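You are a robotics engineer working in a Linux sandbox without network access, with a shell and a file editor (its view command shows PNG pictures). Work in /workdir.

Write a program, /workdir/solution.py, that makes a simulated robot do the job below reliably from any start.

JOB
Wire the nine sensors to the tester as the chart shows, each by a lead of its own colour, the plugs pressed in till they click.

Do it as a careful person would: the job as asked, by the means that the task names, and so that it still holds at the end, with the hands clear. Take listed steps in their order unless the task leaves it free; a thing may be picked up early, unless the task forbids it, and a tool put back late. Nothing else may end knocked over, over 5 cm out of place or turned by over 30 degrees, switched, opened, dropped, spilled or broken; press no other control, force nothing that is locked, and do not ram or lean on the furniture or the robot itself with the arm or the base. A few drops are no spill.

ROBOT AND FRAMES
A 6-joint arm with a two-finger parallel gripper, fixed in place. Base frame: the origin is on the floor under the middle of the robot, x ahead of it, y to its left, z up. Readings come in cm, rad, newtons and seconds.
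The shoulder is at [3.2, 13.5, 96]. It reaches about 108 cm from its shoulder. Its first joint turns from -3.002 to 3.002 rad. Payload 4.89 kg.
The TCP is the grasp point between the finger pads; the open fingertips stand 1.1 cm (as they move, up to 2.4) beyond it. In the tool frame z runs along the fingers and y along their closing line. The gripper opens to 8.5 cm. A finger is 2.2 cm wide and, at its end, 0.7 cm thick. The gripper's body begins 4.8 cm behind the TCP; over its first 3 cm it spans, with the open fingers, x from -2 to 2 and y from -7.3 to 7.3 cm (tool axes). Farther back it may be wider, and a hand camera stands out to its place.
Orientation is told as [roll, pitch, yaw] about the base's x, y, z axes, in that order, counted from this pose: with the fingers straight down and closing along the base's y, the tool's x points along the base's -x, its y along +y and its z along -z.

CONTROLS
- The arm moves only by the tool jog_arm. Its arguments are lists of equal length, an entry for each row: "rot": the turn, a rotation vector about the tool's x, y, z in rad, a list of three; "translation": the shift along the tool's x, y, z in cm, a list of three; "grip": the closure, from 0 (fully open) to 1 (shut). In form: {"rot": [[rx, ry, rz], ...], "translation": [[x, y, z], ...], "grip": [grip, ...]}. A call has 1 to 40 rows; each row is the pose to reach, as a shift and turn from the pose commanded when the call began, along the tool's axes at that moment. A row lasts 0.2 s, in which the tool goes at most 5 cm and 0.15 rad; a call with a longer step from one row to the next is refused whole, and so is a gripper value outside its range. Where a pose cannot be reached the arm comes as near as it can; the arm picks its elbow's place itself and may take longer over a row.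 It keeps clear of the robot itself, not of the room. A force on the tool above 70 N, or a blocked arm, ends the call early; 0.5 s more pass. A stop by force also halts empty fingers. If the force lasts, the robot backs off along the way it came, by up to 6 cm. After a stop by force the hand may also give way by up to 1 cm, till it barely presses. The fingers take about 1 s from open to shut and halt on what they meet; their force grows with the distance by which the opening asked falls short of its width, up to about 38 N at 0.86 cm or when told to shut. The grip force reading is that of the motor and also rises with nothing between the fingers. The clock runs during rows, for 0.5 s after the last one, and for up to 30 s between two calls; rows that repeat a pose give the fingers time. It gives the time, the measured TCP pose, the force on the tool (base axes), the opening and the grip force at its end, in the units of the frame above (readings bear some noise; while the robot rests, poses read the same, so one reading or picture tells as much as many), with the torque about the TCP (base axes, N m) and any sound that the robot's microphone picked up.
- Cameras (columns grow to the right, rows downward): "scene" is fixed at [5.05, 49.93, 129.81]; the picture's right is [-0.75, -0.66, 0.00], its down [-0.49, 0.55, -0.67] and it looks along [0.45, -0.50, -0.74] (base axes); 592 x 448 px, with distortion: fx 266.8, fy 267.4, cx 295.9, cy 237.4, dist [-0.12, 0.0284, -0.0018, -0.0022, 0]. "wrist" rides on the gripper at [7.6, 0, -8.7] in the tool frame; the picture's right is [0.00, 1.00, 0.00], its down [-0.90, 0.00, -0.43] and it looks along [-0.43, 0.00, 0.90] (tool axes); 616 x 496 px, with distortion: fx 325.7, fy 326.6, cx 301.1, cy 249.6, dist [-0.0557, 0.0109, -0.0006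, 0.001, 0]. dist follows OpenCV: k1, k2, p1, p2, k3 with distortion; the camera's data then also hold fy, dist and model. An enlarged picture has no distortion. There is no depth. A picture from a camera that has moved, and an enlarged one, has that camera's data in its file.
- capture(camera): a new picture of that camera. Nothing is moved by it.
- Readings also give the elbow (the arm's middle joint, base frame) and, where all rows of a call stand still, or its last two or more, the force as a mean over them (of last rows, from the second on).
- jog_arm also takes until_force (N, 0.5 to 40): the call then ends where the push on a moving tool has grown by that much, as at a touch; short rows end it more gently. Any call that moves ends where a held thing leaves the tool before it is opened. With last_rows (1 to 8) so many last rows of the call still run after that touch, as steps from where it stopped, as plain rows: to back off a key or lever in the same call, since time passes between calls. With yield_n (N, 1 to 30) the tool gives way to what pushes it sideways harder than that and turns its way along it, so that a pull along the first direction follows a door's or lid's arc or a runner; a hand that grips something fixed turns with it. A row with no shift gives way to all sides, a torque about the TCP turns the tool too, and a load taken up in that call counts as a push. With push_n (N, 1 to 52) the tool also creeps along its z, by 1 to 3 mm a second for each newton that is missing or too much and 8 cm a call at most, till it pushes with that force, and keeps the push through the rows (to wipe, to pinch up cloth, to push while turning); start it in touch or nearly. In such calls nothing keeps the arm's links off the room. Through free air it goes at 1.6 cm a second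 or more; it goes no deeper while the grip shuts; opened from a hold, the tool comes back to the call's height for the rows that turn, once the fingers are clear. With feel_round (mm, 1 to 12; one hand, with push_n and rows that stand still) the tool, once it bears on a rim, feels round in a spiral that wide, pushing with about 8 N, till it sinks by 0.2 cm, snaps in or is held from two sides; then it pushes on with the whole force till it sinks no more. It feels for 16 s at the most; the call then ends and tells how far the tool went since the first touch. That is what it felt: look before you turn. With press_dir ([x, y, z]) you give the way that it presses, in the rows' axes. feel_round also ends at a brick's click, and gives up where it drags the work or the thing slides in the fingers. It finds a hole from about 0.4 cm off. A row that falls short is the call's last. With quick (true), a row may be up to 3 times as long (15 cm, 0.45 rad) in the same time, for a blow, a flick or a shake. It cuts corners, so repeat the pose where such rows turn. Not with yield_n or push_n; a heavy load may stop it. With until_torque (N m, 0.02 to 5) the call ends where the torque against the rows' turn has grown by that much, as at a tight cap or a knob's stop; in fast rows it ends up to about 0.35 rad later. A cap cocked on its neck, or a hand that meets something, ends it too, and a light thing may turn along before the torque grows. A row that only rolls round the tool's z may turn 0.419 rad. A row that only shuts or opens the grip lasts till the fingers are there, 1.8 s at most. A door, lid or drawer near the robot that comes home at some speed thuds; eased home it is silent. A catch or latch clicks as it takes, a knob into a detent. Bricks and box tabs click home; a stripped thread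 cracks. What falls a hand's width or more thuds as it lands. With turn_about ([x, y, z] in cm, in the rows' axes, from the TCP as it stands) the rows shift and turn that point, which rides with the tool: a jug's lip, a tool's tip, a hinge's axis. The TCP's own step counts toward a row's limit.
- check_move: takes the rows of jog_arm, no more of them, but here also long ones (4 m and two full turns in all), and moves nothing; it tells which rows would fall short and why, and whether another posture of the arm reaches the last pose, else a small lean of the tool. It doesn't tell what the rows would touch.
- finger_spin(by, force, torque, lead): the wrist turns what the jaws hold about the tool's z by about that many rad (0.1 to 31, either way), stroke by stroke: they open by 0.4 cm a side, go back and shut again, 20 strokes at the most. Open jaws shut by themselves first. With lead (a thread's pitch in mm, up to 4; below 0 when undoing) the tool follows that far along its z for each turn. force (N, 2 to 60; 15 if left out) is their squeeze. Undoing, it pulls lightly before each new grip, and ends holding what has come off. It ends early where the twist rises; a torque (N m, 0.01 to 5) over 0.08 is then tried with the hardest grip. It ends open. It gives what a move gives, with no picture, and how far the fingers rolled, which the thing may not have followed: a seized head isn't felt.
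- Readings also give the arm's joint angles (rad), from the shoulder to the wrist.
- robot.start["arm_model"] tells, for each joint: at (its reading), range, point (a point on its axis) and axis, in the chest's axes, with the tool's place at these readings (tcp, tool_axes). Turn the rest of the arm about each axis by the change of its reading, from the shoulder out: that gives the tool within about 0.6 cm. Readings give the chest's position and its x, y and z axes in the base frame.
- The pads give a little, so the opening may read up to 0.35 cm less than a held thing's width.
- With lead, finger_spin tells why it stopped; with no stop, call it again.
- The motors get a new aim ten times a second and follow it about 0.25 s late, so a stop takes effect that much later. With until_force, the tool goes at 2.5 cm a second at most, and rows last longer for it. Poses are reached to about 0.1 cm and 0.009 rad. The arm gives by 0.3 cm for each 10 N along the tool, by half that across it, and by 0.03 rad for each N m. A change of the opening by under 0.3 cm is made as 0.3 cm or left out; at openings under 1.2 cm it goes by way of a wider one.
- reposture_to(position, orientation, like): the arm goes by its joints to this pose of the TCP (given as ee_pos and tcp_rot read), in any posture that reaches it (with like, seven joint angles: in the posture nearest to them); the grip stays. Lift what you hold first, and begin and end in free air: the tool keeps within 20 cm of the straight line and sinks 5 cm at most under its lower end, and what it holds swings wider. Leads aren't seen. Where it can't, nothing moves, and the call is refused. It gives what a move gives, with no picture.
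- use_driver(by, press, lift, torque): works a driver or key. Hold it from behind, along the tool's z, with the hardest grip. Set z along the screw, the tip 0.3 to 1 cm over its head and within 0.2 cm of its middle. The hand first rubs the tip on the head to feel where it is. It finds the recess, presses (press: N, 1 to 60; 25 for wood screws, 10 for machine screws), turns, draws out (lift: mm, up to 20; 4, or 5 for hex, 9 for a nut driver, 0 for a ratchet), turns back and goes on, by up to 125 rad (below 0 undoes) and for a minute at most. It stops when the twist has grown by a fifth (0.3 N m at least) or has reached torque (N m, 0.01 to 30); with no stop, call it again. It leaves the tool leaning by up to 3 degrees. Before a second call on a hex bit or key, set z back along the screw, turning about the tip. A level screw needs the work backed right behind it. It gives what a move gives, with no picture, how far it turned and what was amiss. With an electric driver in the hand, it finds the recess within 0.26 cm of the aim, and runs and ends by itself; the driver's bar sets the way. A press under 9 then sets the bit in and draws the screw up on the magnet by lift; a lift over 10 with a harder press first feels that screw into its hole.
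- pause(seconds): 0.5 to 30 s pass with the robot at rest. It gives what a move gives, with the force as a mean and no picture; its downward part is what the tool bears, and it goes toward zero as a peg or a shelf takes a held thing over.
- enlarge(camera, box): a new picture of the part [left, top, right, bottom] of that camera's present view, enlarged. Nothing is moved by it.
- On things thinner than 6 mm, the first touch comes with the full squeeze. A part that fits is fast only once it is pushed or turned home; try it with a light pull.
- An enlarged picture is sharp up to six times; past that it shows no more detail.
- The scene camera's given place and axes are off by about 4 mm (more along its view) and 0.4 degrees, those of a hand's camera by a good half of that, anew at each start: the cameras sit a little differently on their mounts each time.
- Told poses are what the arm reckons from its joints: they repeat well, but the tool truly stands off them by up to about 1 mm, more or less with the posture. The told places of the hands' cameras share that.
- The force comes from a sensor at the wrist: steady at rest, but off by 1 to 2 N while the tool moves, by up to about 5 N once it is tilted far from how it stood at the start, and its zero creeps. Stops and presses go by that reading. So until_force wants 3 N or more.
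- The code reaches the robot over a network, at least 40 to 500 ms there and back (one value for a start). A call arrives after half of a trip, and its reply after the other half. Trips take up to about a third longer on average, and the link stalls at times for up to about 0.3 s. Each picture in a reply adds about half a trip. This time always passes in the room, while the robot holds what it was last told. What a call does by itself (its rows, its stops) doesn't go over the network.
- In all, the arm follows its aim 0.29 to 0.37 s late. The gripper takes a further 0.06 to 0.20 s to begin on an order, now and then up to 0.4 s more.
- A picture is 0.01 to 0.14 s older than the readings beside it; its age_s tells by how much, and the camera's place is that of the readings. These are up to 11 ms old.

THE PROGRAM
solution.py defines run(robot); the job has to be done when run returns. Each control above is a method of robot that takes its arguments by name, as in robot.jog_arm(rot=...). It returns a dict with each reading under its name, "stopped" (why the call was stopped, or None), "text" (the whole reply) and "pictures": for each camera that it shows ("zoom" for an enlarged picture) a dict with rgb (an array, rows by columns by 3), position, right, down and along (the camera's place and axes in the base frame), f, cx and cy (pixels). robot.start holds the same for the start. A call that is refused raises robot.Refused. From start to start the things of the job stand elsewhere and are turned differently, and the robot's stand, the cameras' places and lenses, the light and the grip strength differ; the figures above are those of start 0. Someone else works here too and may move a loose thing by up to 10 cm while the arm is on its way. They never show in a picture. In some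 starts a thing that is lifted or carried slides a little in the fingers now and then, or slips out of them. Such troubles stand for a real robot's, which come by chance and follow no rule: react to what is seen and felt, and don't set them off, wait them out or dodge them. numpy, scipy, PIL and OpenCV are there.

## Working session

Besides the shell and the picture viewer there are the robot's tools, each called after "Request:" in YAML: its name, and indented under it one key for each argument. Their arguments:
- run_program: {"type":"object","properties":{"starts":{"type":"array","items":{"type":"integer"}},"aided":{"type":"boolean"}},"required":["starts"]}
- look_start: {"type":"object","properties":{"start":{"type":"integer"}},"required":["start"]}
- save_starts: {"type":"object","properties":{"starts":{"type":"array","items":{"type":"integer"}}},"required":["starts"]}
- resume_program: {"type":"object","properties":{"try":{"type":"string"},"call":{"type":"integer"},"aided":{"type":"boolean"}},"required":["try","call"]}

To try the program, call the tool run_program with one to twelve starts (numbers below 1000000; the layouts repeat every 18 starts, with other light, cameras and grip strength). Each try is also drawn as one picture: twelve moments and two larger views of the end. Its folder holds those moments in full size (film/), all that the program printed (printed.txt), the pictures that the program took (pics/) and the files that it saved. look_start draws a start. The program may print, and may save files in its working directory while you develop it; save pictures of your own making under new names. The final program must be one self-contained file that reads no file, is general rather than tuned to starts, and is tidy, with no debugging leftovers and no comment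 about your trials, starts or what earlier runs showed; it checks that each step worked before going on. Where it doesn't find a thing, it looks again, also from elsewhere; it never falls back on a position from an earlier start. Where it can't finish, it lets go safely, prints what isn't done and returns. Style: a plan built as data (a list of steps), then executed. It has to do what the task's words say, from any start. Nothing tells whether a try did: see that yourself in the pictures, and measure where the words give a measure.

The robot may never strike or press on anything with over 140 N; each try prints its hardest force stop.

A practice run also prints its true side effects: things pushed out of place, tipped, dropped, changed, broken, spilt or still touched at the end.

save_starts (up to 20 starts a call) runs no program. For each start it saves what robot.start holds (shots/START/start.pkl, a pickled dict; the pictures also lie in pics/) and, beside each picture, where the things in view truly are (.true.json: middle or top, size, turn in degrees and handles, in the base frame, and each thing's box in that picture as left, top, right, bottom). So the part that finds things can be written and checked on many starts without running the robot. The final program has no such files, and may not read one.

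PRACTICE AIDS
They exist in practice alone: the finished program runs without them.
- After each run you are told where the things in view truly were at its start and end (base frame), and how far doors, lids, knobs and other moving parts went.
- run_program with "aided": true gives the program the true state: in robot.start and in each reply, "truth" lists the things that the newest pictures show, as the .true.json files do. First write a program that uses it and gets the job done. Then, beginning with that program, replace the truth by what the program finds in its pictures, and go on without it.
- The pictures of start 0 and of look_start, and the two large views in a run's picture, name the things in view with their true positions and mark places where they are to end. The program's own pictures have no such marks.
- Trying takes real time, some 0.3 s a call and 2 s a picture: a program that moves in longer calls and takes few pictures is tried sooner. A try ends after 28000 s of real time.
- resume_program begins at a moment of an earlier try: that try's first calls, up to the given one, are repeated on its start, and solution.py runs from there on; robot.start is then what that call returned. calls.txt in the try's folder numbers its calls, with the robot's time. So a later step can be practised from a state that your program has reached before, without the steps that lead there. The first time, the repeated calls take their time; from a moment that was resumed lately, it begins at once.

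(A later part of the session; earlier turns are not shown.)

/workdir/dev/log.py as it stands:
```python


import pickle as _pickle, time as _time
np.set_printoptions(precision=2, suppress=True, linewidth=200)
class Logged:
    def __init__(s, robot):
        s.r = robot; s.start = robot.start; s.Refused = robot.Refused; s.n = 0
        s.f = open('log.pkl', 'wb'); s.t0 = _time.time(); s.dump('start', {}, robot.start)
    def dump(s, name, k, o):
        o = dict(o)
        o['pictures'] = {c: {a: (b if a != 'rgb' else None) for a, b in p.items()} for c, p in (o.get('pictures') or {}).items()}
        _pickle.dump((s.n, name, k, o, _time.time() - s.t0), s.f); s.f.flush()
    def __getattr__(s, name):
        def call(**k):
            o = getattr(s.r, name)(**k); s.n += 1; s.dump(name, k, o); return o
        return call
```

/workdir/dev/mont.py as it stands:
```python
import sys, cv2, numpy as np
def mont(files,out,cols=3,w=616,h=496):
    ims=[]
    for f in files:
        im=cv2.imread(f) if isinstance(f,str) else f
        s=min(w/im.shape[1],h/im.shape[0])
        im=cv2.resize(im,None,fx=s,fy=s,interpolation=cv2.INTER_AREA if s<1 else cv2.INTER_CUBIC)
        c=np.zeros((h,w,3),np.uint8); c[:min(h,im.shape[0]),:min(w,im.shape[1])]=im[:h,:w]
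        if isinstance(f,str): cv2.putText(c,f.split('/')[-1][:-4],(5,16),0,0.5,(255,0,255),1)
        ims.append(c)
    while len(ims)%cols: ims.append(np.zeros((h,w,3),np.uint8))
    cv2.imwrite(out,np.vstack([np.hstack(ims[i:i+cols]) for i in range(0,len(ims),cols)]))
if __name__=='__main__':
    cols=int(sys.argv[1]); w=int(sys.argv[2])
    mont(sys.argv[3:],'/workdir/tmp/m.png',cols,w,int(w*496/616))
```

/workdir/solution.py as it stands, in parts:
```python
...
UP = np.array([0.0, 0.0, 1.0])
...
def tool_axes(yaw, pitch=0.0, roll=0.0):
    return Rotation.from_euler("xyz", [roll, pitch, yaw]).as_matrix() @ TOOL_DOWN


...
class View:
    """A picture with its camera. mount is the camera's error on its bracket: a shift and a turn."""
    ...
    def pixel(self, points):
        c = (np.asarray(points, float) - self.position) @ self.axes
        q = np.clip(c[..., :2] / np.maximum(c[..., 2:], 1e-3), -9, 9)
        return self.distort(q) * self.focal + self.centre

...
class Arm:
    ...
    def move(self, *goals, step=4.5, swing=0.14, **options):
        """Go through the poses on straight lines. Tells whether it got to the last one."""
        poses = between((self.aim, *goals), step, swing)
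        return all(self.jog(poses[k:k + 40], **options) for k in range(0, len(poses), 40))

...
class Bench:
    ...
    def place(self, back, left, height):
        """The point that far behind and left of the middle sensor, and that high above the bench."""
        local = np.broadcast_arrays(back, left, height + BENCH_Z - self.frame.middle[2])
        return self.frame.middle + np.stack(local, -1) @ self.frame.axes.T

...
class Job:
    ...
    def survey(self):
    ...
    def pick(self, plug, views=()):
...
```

Request:
run_program:
  starts: [0,1,3,4]
  aided: true

```text
start 0: the program ran to its end; ended at 60 s after 32 calls; force stops 0; side effects: pt lead4 is still touched; picture: runs/007_start0/film.png
truly, at the start (base frame, cm): red lead middle [71.4, 18.1, 74.3]; red plug middle [65.7, 10.6, 74.7], turned -117.0 degrees; red plug middle [69.3, 8.9, 74.7], turned -80.0 degrees; yellow lead middle [64.3, 27.4, 74.3]; yellow plug middle [62.3, 18.1, 74.7], turned -91.0 degrees; yellow plug middle [66.3, 18.2, 74.7], turned -55.0 degrees; blue lead middle [65.9, -49.2, 74.3]; red lead middle [82.9, 28.1, 74.3]; red plug middle [78.3, 19.9, 74.7], turned -134.0 degrees; red plug middle [82.1, 18.7, 74.7], turned 93.0 degrees; yellow lead middle [66.4, -12.2, 74.3]; yellow plug middle [61.3, -4.2, 74.7], turned -66.0 degrees; yellow plug middle [65.0, -2.8, 74.7], turned -1.0 degrees; red lead middle [89.2, 28.9, 74.3]; red plug middle [86.6, 19.8, 74.7], turned 45.0 degrees; red plug middle [90.6, 19.6, 74.7], turned -62.0 degrees
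truly, at the end (base frame, cm): red lead middle [71.4, 18.1, 74.3]; red plug middle [65.7, 10.6, 74.7], turned -117.0 degrees; red plug middle [69.3, 8.9, 74.7], turned -80.0 degrees; yellow lead middle [64.3, 27.4, 74.3]; yellow plug middle [62.3, 18.1, 74.7], turned -91.0 degrees; yellow plug middle [66.3, 18.2, 74.7], turned -55.0 degrees; blue lead middle [65.9, -49.2, 74.3]; blue plug middle [62.2, -40.5, 74.7], turned -76.0 degrees; blue plug middle [66.1, -39.7, 74.7], turned -11.0 degrees; red lead middle [82.9, 28.1, 74.3]; red plug middle [78.3, 19.9, 74.7], turned -134.0 degrees; red plug middle [82.1, 18.7, 74.7], turned 93.0 degrees; yellow lead middle [71.1, 1.1, 78.6]; yellow plug middle [75.5, 6.0, 82.0], turned -150.0 degrees; yellow plug middle [69.3, -11.8, 74.7], turned -8.0 degrees; blue lead middle [82.0, -45.9, 74.3]

start 1: the program ran to its end; ended at 59 s after 31 calls; force stops 0; side effects: none; picture: runs/007_start1/film.png
truly, at the start (base frame, cm): red lead middle [67.2, 36.7, 74.3]; red plug middle [62.7, 28.4, 74.7], turned -119.0 degrees; red plug middle [66.5, 27.3, 74.7], turned -55.0 degrees; yellow lead middle [57.8, 30.8, 74.3]; yellow plug middle [57.2, 21.4, 74.7], turned -94.0 degrees; yellow plug middle [61.2, 22.0, 74.7], turned -30.0 degrees; blue lead middle [59.3, -28.1, 74.3]; blue plug middle [56.2, -19.5, 74.7], turned -135.0 degrees; blue plug middle [60.1, -18.5, 74.7], turned 81.0 degrees; red lead middle [73.4, 36.6, 74.3]; red plug middle [70.5, 27.7, 74.7], turned -129.0 degrees; red plug middle [74.4, 27.2, 74.7], turned 66.0 degrees; yellow lead middle [60.1, -10.8, 74.3]; yellow plug middle [58.0, -1.8, 74.7], turned -115.0 degrees; yellow plug middle [62.0, -1.4, 74.7], turned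 -89.0 degrees; blue lead middle [76.4, -39.4, 74.3]
truly, at the end (base frame, cm): red lead middle [67.2, 36.7, 74.3]; red plug middle [62.7, 28.4, 74.7], turned -119.0 degrees; red plug middle [66.5, 27.3, 74.7], turned -55.0 degrees; yellow lead middle [57.8, 30.8, 74.3]; yellow plug middle [57.2, 21.4, 74.7], turned -94.0 degrees; yellow plug middle [61.2, 22.0, 74.7], turned -30.0 degrees; blue lead middle [71.7, 3.0, 83.0]; blue plug middle [64.3, 7.5, 75.1], turned 146.0 degrees; blue plug middle [70.5, -5.0, 82.0], turned 134.0 degrees; red lead middle [73.4, 36.6, 74.3]; red plug middle [70.5, 27.7, 74.7], turned -129.0 degrees; red plug middle [74.4, 27.2, 74.7], turned 66.0 degrees; yellow lead middle [60.0, -10.8, 74.3]; yellow plug middle [58.0, -1.8, 74.7], turned -45.0 degrees; yellow plug middle [62.0, -1.4, 74.7], turned 92.0 degrees; blue lead middle [76.4, -39.4, 74.3]

start 3: the program ran to its end; ended at 136 s after 63 calls; force stops 0; side effects: pt lead1 is still touched; picture: runs/007_start3/film.png
truly, at the start (base frame, cm): red lead middle [61.9, 35.1, 74.3]; red plug middle [60.1, 25.9, 74.7], turned -90.0 degrees; red plug middle [64.1, 26.0, 74.7], turned -54.0 degrees; yellow lead middle [54.6, 31.2, 74.3]; yellow plug middle [50.2, 22.8, 74.7], turned -107.0 degrees; yellow plug middle [54.0, 21.7, 74.7], turned -71.0 degrees; blue lead middle [45.5, -38.5, 74.2]; blue plug middle [49.0, -29.7, 74.7], turned -122.0 degrees; blue plug middle [52.4, -31.9, 74.7], turned -21.0 degrees; red lead middle [68.6, 39.2, 74.3]; red plug middle [67.9, 29.8, 74.7], turned -83.0 degrees; red plug middle [71.9, 30.3, 74.7], turned -47.0 degrees; yellow lead middle [54.3, -12.9, 74.3]; yellow plug middle [51.9, -4.9, 74.7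], turned -130.0 degrees; yellow plug middle [55.9, -4.5, 74.7], turned -63.0 degrees; blue lead middle [56.6, -28.1, 74.3]
truly, at the end (base frame, cm): red lead middle [61.9, 35.1, 74.3]; red plug middle [60.1, 25.9, 74.7], turned -90.0 degrees; red plug middle [64.1, 26.0, 74.7], turned -54.0 degrees; yellow lead middle [61.7, 7.8, 79.3]; yellow plug middle [54.7, 13.6, 74.7], turned 60.0 degrees; yellow plug middle [65.5, 11.0, 82.0], turned -30.0 degrees; blue lead middle [45.5, -38.5, 74.2]; blue plug middle [49.0, -29.7, 74.7], turned -122.0 degrees; blue plug middle [52.4, -31.9, 74.7], turned -21.0 degrees; red lead middle [68.6, 39.2, 74.3]; red plug middle [67.9, 29.8, 74.7], turned -83.0 degrees; red plug middle [71.9, 30.3, 74.7], turned -47.0 degrees; yellow lead middle [54.3, -12.9, 74.3]; yellow plug middle [51.9, -4.9, 74.7], turned -135.0 degrees; yellow plug middle [55.9, -4.5, 74.7], turned -47.0 degrees; blue plug middle [76.0, -17.1, 82.5], turned 30.0 degrees

start 4: the program ran to its end; ended at 61 s after 27 calls; force stops 0; side effects: pt lead4 a is still touched; picture: runs/007_start4/film.png
truly, at the start (base frame, cm): red lead middle [69.3, 27.5, 74.3]; red plug middle [65.0, 19.0, 74.7], turned -106.0 degrees; red plug middle [68.9, 18.1, 74.7], turned -70.0 degrees; yellow lead middle [60.3, 36.8, 74.3]; yellow plug middle [58.0, 27.6, 74.7], turned -93.0 degrees; yellow plug middle [62.0, 27.5, 74.7], turned -56.0 degrees; blue lead middle [60.2, -32.4, 74.3]; blue plug middle [59.4, -23.0, 74.7], turned -94.0 degrees; blue plug middle [63.4, -23.5, 74.7], turned -29.0 degrees; red lead middle [79.0, 42.8, 74.3]; red plug middle [77.9, 33.4, 74.7], turned -86.0 degrees; red plug middle [81.9, 33.8, 74.7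], turned -50.0 degrees; yellow lead middle [68.3, -0.4, 74.3]; yellow plug middle [65.8, 8.7, 74.7], turned -84.0 degrees; yellow plug middle [69.8, 8.9, 74.7], turned -19.0 degrees; blue lead middle [79.4, -34.4, 74.3]
truly, at the end (base frame, cm): red lead middle [69.3, 27.5, 74.3]; red plug middle [65.0, 19.0, 74.7], turned -106.0 degrees; red plug middle [68.9, 18.1, 74.7], turned -70.0 degrees; yellow lead middle [60.3, 36.8, 74.3]; yellow plug middle [58.0, 27.6, 74.7], turned -93.0 degrees; yellow plug middle [62.0, 27.5, 74.7], turned -56.0 degrees; blue lead middle [60.2, -32.4, 74.3]; blue plug middle [59.4, -23.0, 74.7], turned -94.0 degrees; blue plug middle [63.4, -23.5, 74.7], turned -29.0 degrees; red lead middle [79.0, 42.8, 74.3]; red plug middle [77.9, 33.4, 74.7], turned -86.0 degrees; red plug middle [81.9, 33.8, 74.7], turned -50.0 degrees; yellow lead middle [67.4, 15.3, 84.3]; yellow plug middle [75.7, 16.0, 82.5], turned -149.0 degrees; yellow plug middle [66.0, 7.3, 75.6], turned 70.0 degrees; blue lead middle [79.4, -34.4, 74.3]
```

```bash
cd /workdir && for s in 0 1 3 4; do echo "== $s"; cut -c1-260 runs/007_start$s/say.txt | grep -v '^  File\|^    \|Traceback'; done; grep -h '' runs/007_start3/say.txt | head -0; ls runs/007_start3/pics | grep png | tr '\n' ' '
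```

```text
== 0
  14    20    17 survey {'sensor': Row(middle=array([75.45, -5.96, 80.69]), yaw=np.float64(0.00026740644616461836)), 'tester': Row(middle=array([85.94, -5.95, 81.06]), yaw=np.float64(0.0004267126255447453))} [-0.19  0.26  0.09 -0.   -0.    0.  ] {0: 1, 1: 3, 2
  14    20    18 WIRE 2 D
  16    25    21 pick yellow [-14.25   1.81  -5.99] moved [ 0.02 -0.06  0.  ] way [-0.36  0.93  0.  ] match 0.9772727272727273 lean 59.99999999999999 0.0
  19    29    24   held [-0.48 -0.02  2.48] 60.0 match 0.74 width 1.4
  19    29    24   lay [-11.     2.    -5.99] [ 0. -1.  0.] yaw -150.0 0.08 clear 7.704604588335551
  22    40    42   held [-0.48  0.02  2.48] 60.0 match 0.91 width 1.4
  22    40    42   eye [ 0.06 -0.01  0.  ]
  23    41    44   above [-0.05 -0.01  0.28]
  24    43    46   touch [ 0.08 -0.04 -0.34] [-0.6  0.3  0.5] []
  25    45    49   push [ 0.02 -0.06 -1.07] [-5.  -0.5 23.4] ['snap']
  29    55    56   mate off [ 0.   -1.44 -1.28] 6.0
  31    59    60 pick yellow [-9.67  3.32 -5.48] moved [-0.11  0.04  0.51] way [ 0.21 -0.98 -0.03] match 0.4838709677419355 lean 59.99999999999999 0.0
<run_path>.Trouble: the plug is not where it was

== 1
  14    19    18 survey {'sensor': Row(middle=array([70.51, -1.08, 80.68]), yaw=np.float64(-0.0001361648229299699)), 'tester': Row(middle=array([81.01, -1.08, 81.07]), yaw=np.float64(0.0003957851633152151))} [ 0.01 -0.19  0.3  -0.01  0.    0.  ] {0: 1, 1: 3, 2
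  14    19    19 WIRE 6 J
  16    25    23 pick blue [-10.4  -17.36  -5.98] moved [0.01 0.06 0.  ] way [-0.26  0.96  0.  ] match 0.9318181818181818 lean 59.99999999999999 0.0
  19    29    26   held [-0.53  0.    2.47] 60.0 match 0.72 width 1.4
  19    29    26   lay [-11.     8.    -5.98] [0. 1. 0.] yaw 135.0 0.07 clear -99.0
  23    44    52   held [-0.5   0.    2.52] 60.0 match 0.91 width 1.4
  23    44    52   eye [ 0.13 -0.08  0.  ]
  24    45    53   above [-0.07  0.01  0.27]
  25    47    56   touch [ 0.04  0.03 -0.47] [ 0.3  2.2 -1.9] []
  26    49    59   push [ 0.01  0.06 -1.15] [-5.3  3.8 21.7] ['snap']
  30    59    65   mate off [0.   4.85 0.64] 57.0
<run_path>.Trouble: the hand cannot get at the plug

== 3
  14    21    19 survey {'sensor': Row(middle=array([65.55, -0.99, 80.63]), yaw=np.float64(-0.00025573039127092166)), 'tester': Row(middle=array([76.05, -0.99, 81.02]), yaw=np.float64(-0.00012769881219412623))} [ 0.16  0.07  0.09  0.   -0.    0.  ] {0: 1, 1: 3
  14    21    19 WIRE 6 J
  16    27    23 pick blue [-11.3  -17.88  -5.93] moved [-0.02  0.01 -0.  ] way [-0.06  1.    0.  ] match 0.9090909090909091 lean 59.99999999999999 0.0
  19    31    26   held [-0.59  0.07  2.36] 59.8 match 0.74 width 1.4
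  19    31    26   lay [-11.     6.    -5.93] [0. 1. 0.] yaw 135.0 0.18 clear -99.0
  23    48    54   held [-0.55  0.01  2.43] 59.8 match 0.91 width 1.4
  23    48    54   eye [-0.1   0.01  0.  ]
  24    49    56   above [-0.04  0.    0.29]
  25    51    58   touch [ 0.05  0.02 -0.22] [-0.1 -0.1  0.3] []
  26    56    65   feel [-0.2   0.12 -1.08] [ 0.2 -0.1  1.2] ['snap'] stopped in row 5: it sank and bears again, or is held from two sides; the commanded pose is now the measured one
  30    66    71   mate off [-0.   -6.05 -6.  ] 100.0
  32    69    74 pick blue [-17.05  -0.    -5.93] moved [0.   0.   0.01] way [-0.99 -0.16  0.04] match 1.0 lean 50.0 1.396263401595463
  35    73    80   held [-0.57  0.04  2.24] 49.9 match 0.89 width 1.4
  35    73    80   carry yaw 120.0 0.51 clear 4.622379787407949
  37    81    95   held [-0.56 -0.    2.25] 49.9 match 0.98 width 1.4
  37    81    95   eye [-0.07 -0.01  0.  ]
  38    83    97   above [0.04 0.02 0.28]
  39    85    99   touch [-0.   -0.09 -0.49] [ 0.4  0.  -0.7] []
  40    87   102   push [-0.   -0.05 -0.95] [-2.4 -0.8 25. ] ['snap']
  45    96   110 WIRE 2 D
  47   101   112 pick yellow [-11.49  22.71  -5.93] moved [-0.01 -0.11  0.  ] way [-0.27 -0.96 -0.  ] match 0.9347826086956522 lean 59.99999999999999 0.0
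  50   105   115   held [-0.57  0.02  2.45] 59.9 match 0.89 width 1.4
  50   105   115   lay [-11.    22.    -5.93] [0. 1. 0.] yaw 150.0 0.08 clear 7.654893351566182
  53   116   133   held [-0.54  0.    2.51] 59.9 match 0.96 width 1.4
  53   116   133   eye [-0.07 -0.01  0.  ]
  54   118   135   above [-0.02 -0.    0.3 ]
  55   120   138   touch [-0.05  0.   -0.49] [-0.3 -0.1 -4. ] []
  56   122   141   push [-0.06  0.01 -1.02] [-5.3  1.2 24.1] ['snap']
  60   132   149   mate off [ 0.   -0.74 -7.34] 13.0
  62   135   153 pick yellow [-11.42  14.6   -6.33] moved [ 0.32 -0.05 -0.4 ] way [-0.35  0.94 -0.02] match 0.4574468085106383 lean 59.99999999999999 0.0
<run_path>.Trouble: the plug is not where it was

== 4
  14    20    19 survey {'sensor': Row(middle=array([75.46,  3.93, 80.62]), yaw=np.float64(2.898807267506747e-05)), 'tester': Row(middle=array([85.96,  3.94, 80.97]), yaw=np.float64(-3.6916582128436814e-05))} [-0.09 -0.12 -0.13  0.   -0.   -0.  ] {0: 1, 1: 3, 
  14    20    19 WIRE 2 D
  16    26    22 pick yellow [-9.66  4.85 -5.91] moved [ 0.04 -0.    0.  ] way [-0.06  1.    0.  ] match 1.0 lean 59.99999999999999 0.0
  19    29    26   held [-0.6  -0.01  2.31] 59.9 match 0.76 width 1.39
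  19    29    26   lay [-11.     2.    -5.92] [ 0. -1.  0.] yaw -150.0 0.08 clear 7.525853214710816
  22    40    44   held [-0.59  0.03  2.33] 59.9 match 0.93 width 1.39
  22    40    44   eye [-0.04 -0.03  0.  ]
  23    41    46   above [0.04 0.04 0.34]
  24    43    49   touch [-0.01  0.04 -0.21] [ 0.9 -1.2 -1.3] []
  25    60    75   feel [ 0.08  0.04 -0.5 ] [-1.9 -2.4  6. ] [] None
  26    60    76   held [-0.46  0.02  2.55] 59.9 match 0.72 width 1.39
<run_path>.Trouble: no click

000_scene.png 000_wrist.png 002_wrist.png 005_wrist.png 007_wrist.png 010_wrist.png 012_wrist.png 015_wrist.png 017_wrist.png 020_wrist.png 023_zoom.png 029_zoom.png 038_wrist.png 040_wrist.png 044_zoom.png 047_zoom.png 056_wrist.png 057_wrist.png 059_wrist.png 063_zoom.png 067_zoom.png 077_wrist.png 079_wrist.png 080_wrist.png 
```

```bash
cd /workdir && for s in 0 1 4; do ls runs/007_start$s/pics | grep png | tr '\n' ' '; echo; done; python3 dev/mont.py 3 616 $(ls runs/007_start0/pics/*.png | tail -3 | head -2) $(ls runs/007_start1/pics/*.png | tail -1) runs/007_start3/pics/{038,077,079}_wrist.png; tail -12 runs/007_start4/calls.txt | cut -c1-400
```

```text
000_scene.png 000_wrist.png 002_wrist.png 005_wrist.png 007_wrist.png 010_wrist.png 012_wrist.png 015_wrist.png 017_wrist.png 020_wrist.png 023_zoom.png 028_zoom.png 037_wrist.png 039_wrist.png 040_wrist.png 
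000_scene.png 000_wrist.png 002_wrist.png 005_wrist.png 007_wrist.png 010_wrist.png 012_wrist.png 015_wrist.png 017_wrist.png 020_wrist.png 023_zoom.png 029_zoom.png 038_wrist.png 039_wrist.png 
000_scene.png 000_wrist.png 002_wrist.png 005_wrist.png 007_wrist.png 010_wrist.png 012_wrist.png 015_wrist.png 017_wrist.png 020_wrist.png 023_zoom.png 028_zoom.png 033_zoom.png 034_wrist.png 
16 25.7 s capture
17 28.0 s jog_arm
18 29.4 s jog_arm
19 29.6 s enlarge
20 34.7 s jog_arm
21 39.7 s jog_arm
22 39.9 s enlarge
23 41.0 s jog_arm
24 42.8 s jog_arm
25 60.1 s jog_arm
26 60.3 s enlarge
27 60.5 s capture
```

View /workdir/tmp/m.png

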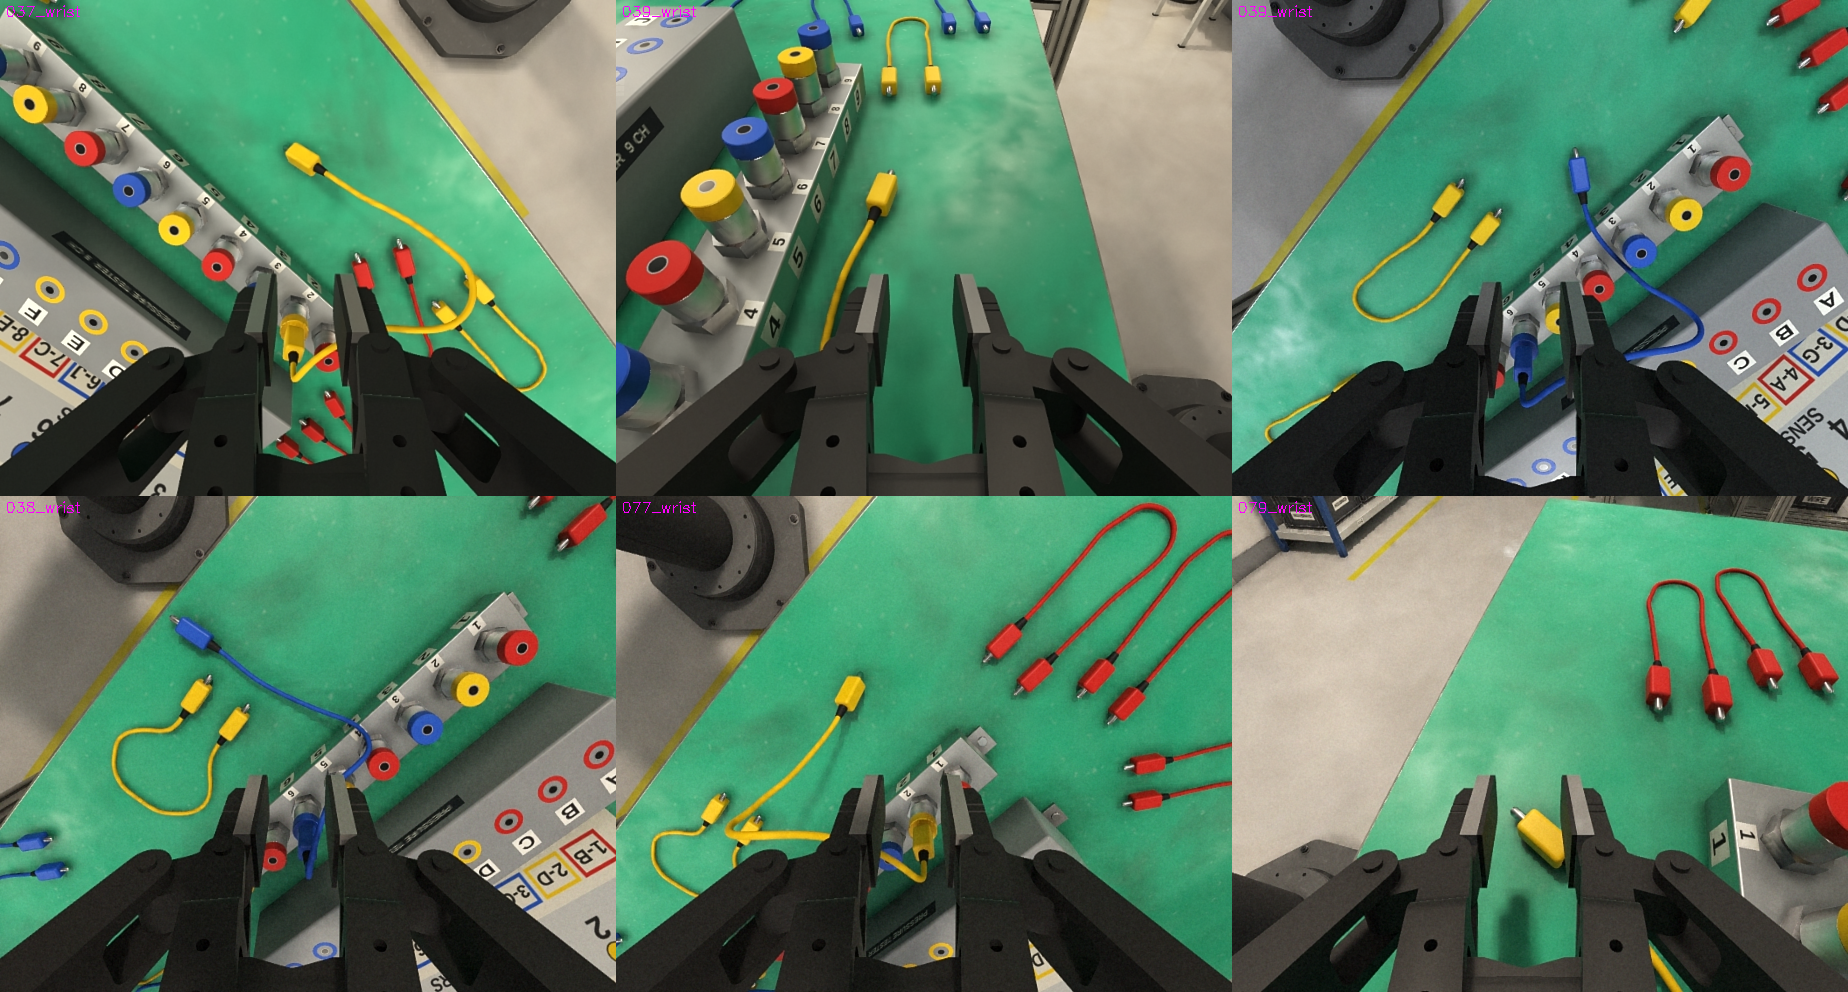

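```bash
cd /workdir && ls runs/007_start3/film; python3 -c "
import cv2,glob
for f in sorted(glob.glob('runs/007_start3/film/*'))[-3:]: print(f, cv2.imread(f).shape)"
```

```text
00_0s.png
01_12s.png
02_18s.png
03_41s.png
04_56s.png
05_65s.png
06_81s.png
07_87s.png
08_101s.png
09_118s.png
10_124s.png
11_136s.png
runs/007_start3/film/09_118s.png (400, 640, 3)
runs/007_start3/film/10_124s.png (400, 640, 3)
runs/007_start3/film/11_136s.png (400, 640, 3)
```

View /workdir/runs/007_start3/film.png

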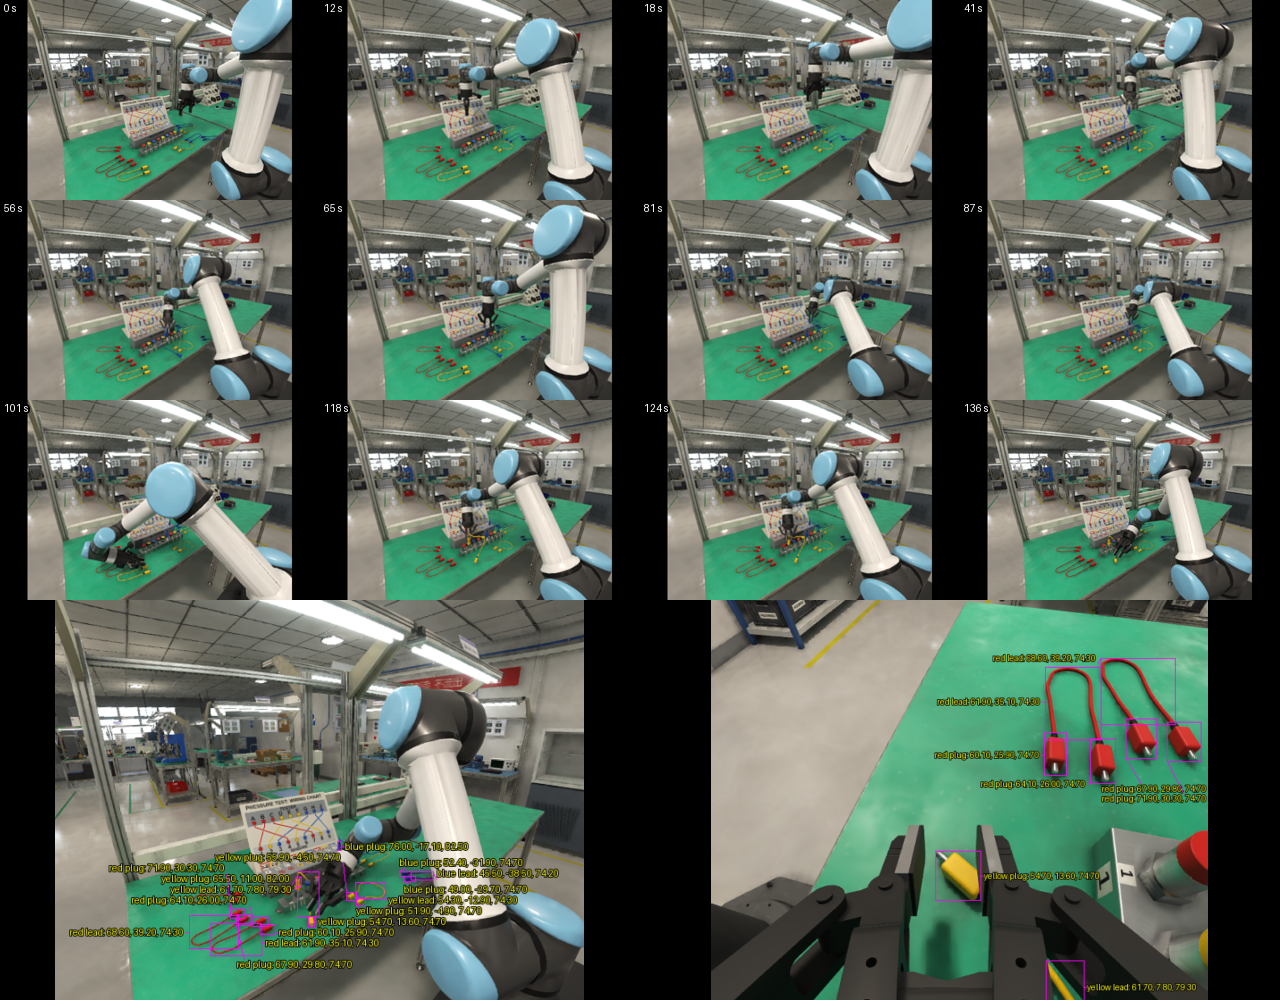

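```bash
cd /workdir && python3 -c "
import cv2,glob,sys
sys.path.insert(0,'dev')
from mont import mont
ims=[]
for f in ['runs/007_start3/film/09_118s.png','runs/007_start3/film/10_124s.png','runs/007_start3/film/11_136s.png']+sorted(glob.glob('runs/007_start0/film/*'))[-5::2]:
    ims.append(cv2.imread(f)[180:350,190:410])
mont(ims,'tmp/m.png',3,616,476)"
```

```text
(no output)
```

View /workdir/tmp/m.png

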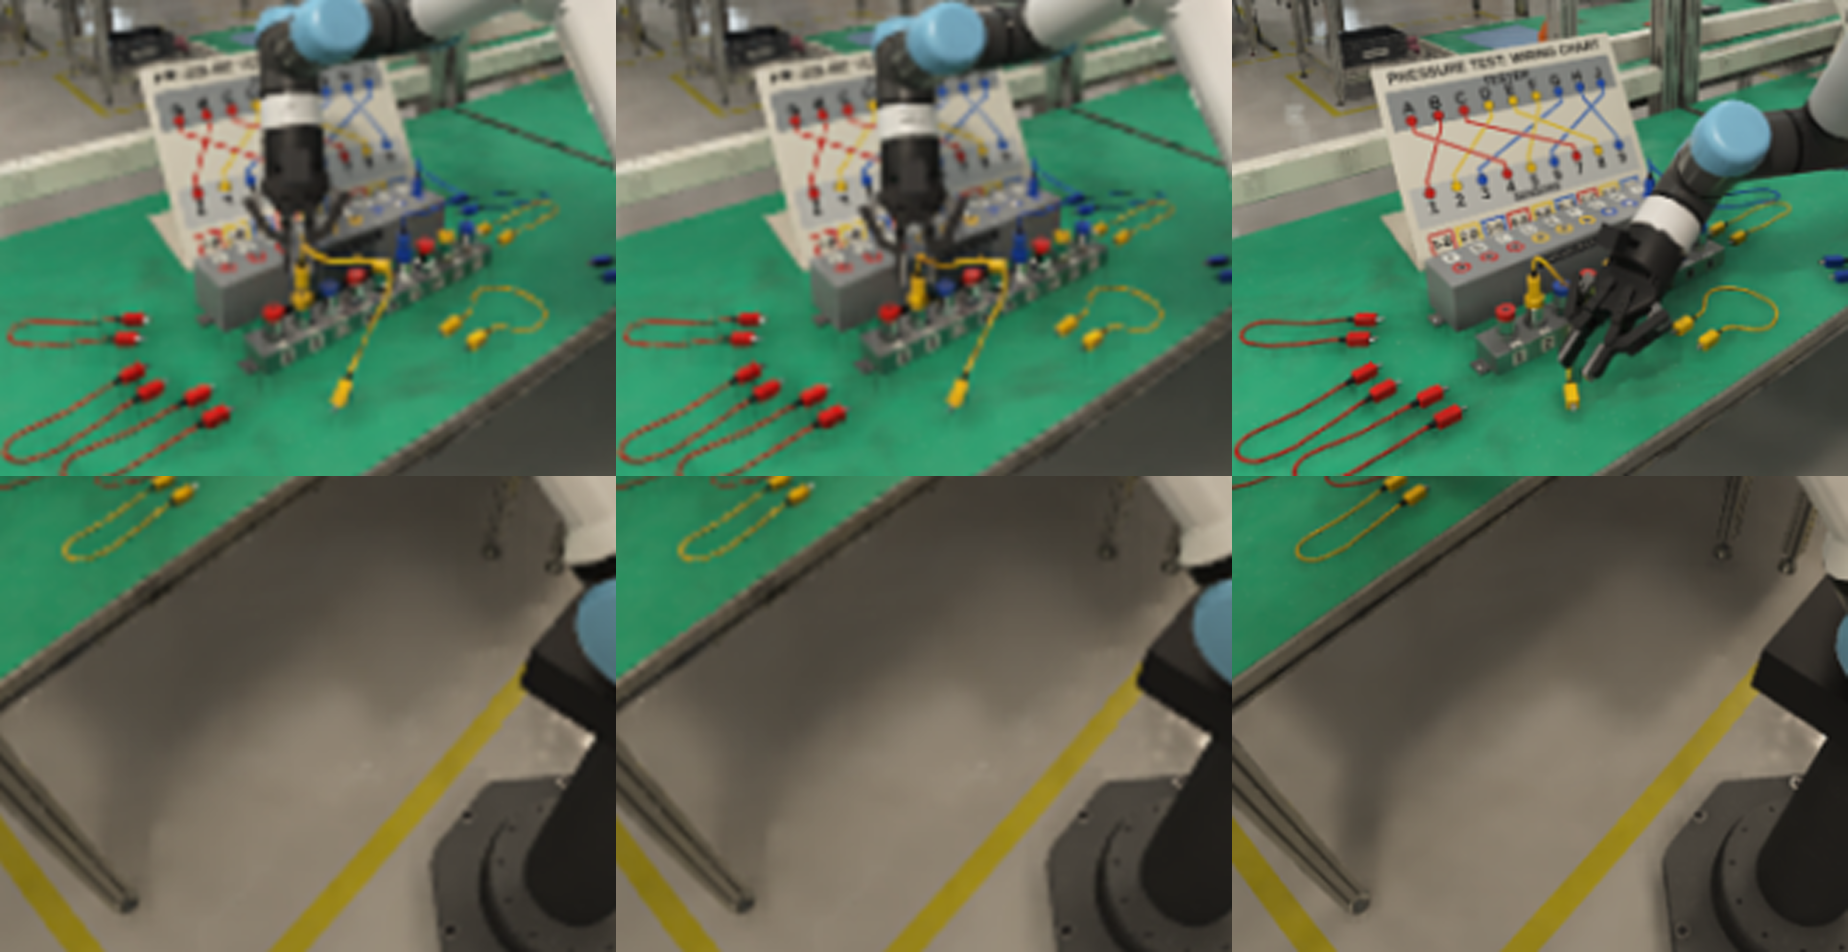

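```bash
cd /workdir && cat > dev/build.sh <<'E'
cd /workdir; cat src/*.py dev/log.py dev/say.py dev/${1:-tail}.py > solution.py; python3 -m py_compile solution.py
E
cat > dev/say.py <<'E'
_R = [None]
_J = [None]
def say(*a):
    r = _R[0]
    with open('say.txt', 'a') as f:
        print('%4d %5.0f %5.0f' % (r.n, _J[0].arm.reading['clock'], _time.time() - r.t0), *[round(float(x), 2) if isinstance(x, (float, np.floating)) else x for x in a], file=f)
def snap(point, size=130):
    v = View(_R[0].start['pictures']['scene'])
    m = v.pixel(point); h = np.array([0.5, 0.4]) * size
    return _R[0].enlarge(camera='scene', box=[int(e) for e in (*(m - h), *(m + h))])
E
cat > dev/exp1.py <<'E'
def run(robot):
    robot = _R[0] = Logged(robot)
    job = _J[0] = Job(robot)
    job.survey()
    arm, bench = job.arm, job.bench
    plug = min((p for p in bench.loose if p.colour == 'yellow'), key=lambda p: np.linalg.norm(p.centre - bench.place(-14, 0, 0)))
    mate = sorted((p for p in bench.loose if p.colour == 'yellow'), key=lambda p: np.linalg.norm(p.centre - plug.centre))[1]
    s = np.sign(np.cross(-plug.way, mate.centre - plug.centre)[2])
    say('s', s)
    job.pick(plug)
    mid = bench.place(-10, 0, 12)
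    def at(back, left, height, pitch=0.0, yaw=np.pi * 0.92):
        axes = tool_axes(yaw, pitch)
        return bench.place(back, left, height) - axes @ job.held.centre, axes
    arm.move((arm.aim[0] + 10 * UP, arm.aim[1]))
    snap(mid)
    for d in (-s, s):
        arm.move(at(-8, d * 16, 31), step=3)
        snap(mid)
        arm.move(at(-8, d * 16, 26), at(-8, d * 10, 18), step=2)
        snap(mid)
        arm.move(at(-8, d * 4, 13), step=2)
        snap(mid)
        arm.move(at(-8, 0, 12, -0.5), at(-8, 0, 8.1, -0.52), step=2)
        snap(mid)
        arm.move(at(-8, -d * 8, 8.1, -0.52), step=2)
        snap(mid)
    robot.pause(seconds=10)
    snap(mid)
E
sh dev/build.sh exp1
```

```text
(no output)
```

Request:
run_program:
  starts: [3]
  aided: true

```text
start 3: the program crashed; ended at 77 s after 42 calls; force stops 2, the hardest at 87 N; side effects: pt lead4 was torn off its end; pt lead4 a is still touched; pt lead4 is still touched; picture: runs/008_start3/film.png
truly, at the start (base frame, cm): red lead middle [61.9, 35.1, 74.3]; red plug middle [60.1, 25.9, 74.7], turned -90.0 degrees; red plug middle [64.1, 26.0, 74.7], turned -54.0 degrees; yellow lead middle [54.6, 31.2, 74.3]; yellow plug middle [50.2, 22.8, 74.7], turned -107.0 degrees; yellow plug middle [54.0, 21.7, 74.7], turned -71.0 degrees; blue lead middle [45.5, -38.5, 74.2]; blue plug middle [49.0, -29.7, 74.7], turned -122.0 degrees; blue plug middle [52.4, -31.9, 74.7], turned -21.0 degrees; red lead middle [68.6, 39.2, 74.3]; red plug middle [67.9, 29.8, 74.7], turned -83.0 degrees; red plug middle [71.9, 30.3, 74.7], turned -47.0 degrees; yellow lead middle [54.3, -12.9, 74.3]; yellow plug middle [51.9, -4.9, 74.7], turned -130.0 degrees; yellow plug middle [55.9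, -4.5, 74.7], turned -63.0 degrees; blue lead middle [56.6, -28.1, 74.3]
truly, at the end (base frame, cm): red lead middle [61.9, 35.1, 74.3]; red plug middle [60.1, 25.9, 74.7], turned -90.0 degrees; red plug middle [64.1, 26.0, 74.7], turned -54.0 degrees; yellow lead middle [54.6, 31.2, 74.3]; yellow plug middle [50.2, 22.8, 74.7], turned -107.0 degrees; yellow plug middle [54.0, 21.7, 74.7], turned -71.0 degrees; blue lead middle [45.5, -38.5, 74.2]; blue plug middle [49.0, -29.7, 74.7], turned -122.0 degrees; blue plug middle [52.4, -31.9, 74.7], turned -21.0 degrees; red lead middle [68.6, 39.2, 74.3]; red plug middle [67.9, 29.8, 74.7], turned -83.0 degrees; red plug middle [71.9, 30.3, 74.7], turned -47.0 degrees; yellow lead middle [56.3, -7.0, 80.1]; yellow plug middle [57.4, -7.4, 85.9], turned -154.0 degrees; yellow plug middle [64.6, -13.0, 79.5], turned 178.0 degrees; blue lead middle [56.6, -28.1, 74.3]
Traceback (most recent call last):
  File "solution.py", line 1081, in run
    arm.move(at(-8, -d * 8, 8.1, -0.52), step=2)
    ~~~~~~~~^^^^^^^^^^^^^^^^^^^^^^^^^^^^^^^^^^^^
  File "solution.py", line 603, in move
    return all(self.jog(poses[k:k + 40], **options) for k in range(0, len(poses), 40))
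  File "solution.py", line 603, in <genexpr>
    return all(self.jog(poses[k:k + 40], **options) for k in range(0, len(poses), 40))
               ~~~~~~~~^^^^^^^^^^^^^^^^^^^^^^^^^^^^
  File "solution.py", line 588, in jog
    self.note(self.robot.jog_arm(rot=[turn_between(axes, r).tolist() for _, r in poses],
              ~~~~~~~~~~~~~~~~~~^^^^^^^^^^^^^^^^^^^^^^^^^^^^^^^^^^^^^^^^^^^^^^^^^^^^^^^^
  File "solution.py", line 1044, in call
    o = getattr(s.r, name)(**k); s.n += 1; s.dump(name, k, o); return o
Refused: row 1 steps farther than a row can; nothing moved
```

```bash
cd /workdir; cut -c1-200 runs/008_start3/say.txt; python3 dev/mont.py 4 480 $(ls runs/008_start3/pics/*zoom.png | tail -12)
```

```text
  14    21    19 survey {'sensor': Row(middle=array([65.55, -0.99, 80.65]), yaw=np.float64(-0.00037785780022944954)), 'tester': Row(middle=array([76.05, -0.99, 81.04]), yaw=np.float64(-0.0004614842750
  14    21    19 s 1.0
  16    26    23 pick yellow [-13.62  -3.93  -5.95] moved [ 0.01 -0.06  0.  ] way [-0.12  0.99  0.  ] match 0.98 lean 60.0 0.0
  19    31    26   held [-0.58  0.04  2.35] 60.0 match 0.76 width 1.4
```

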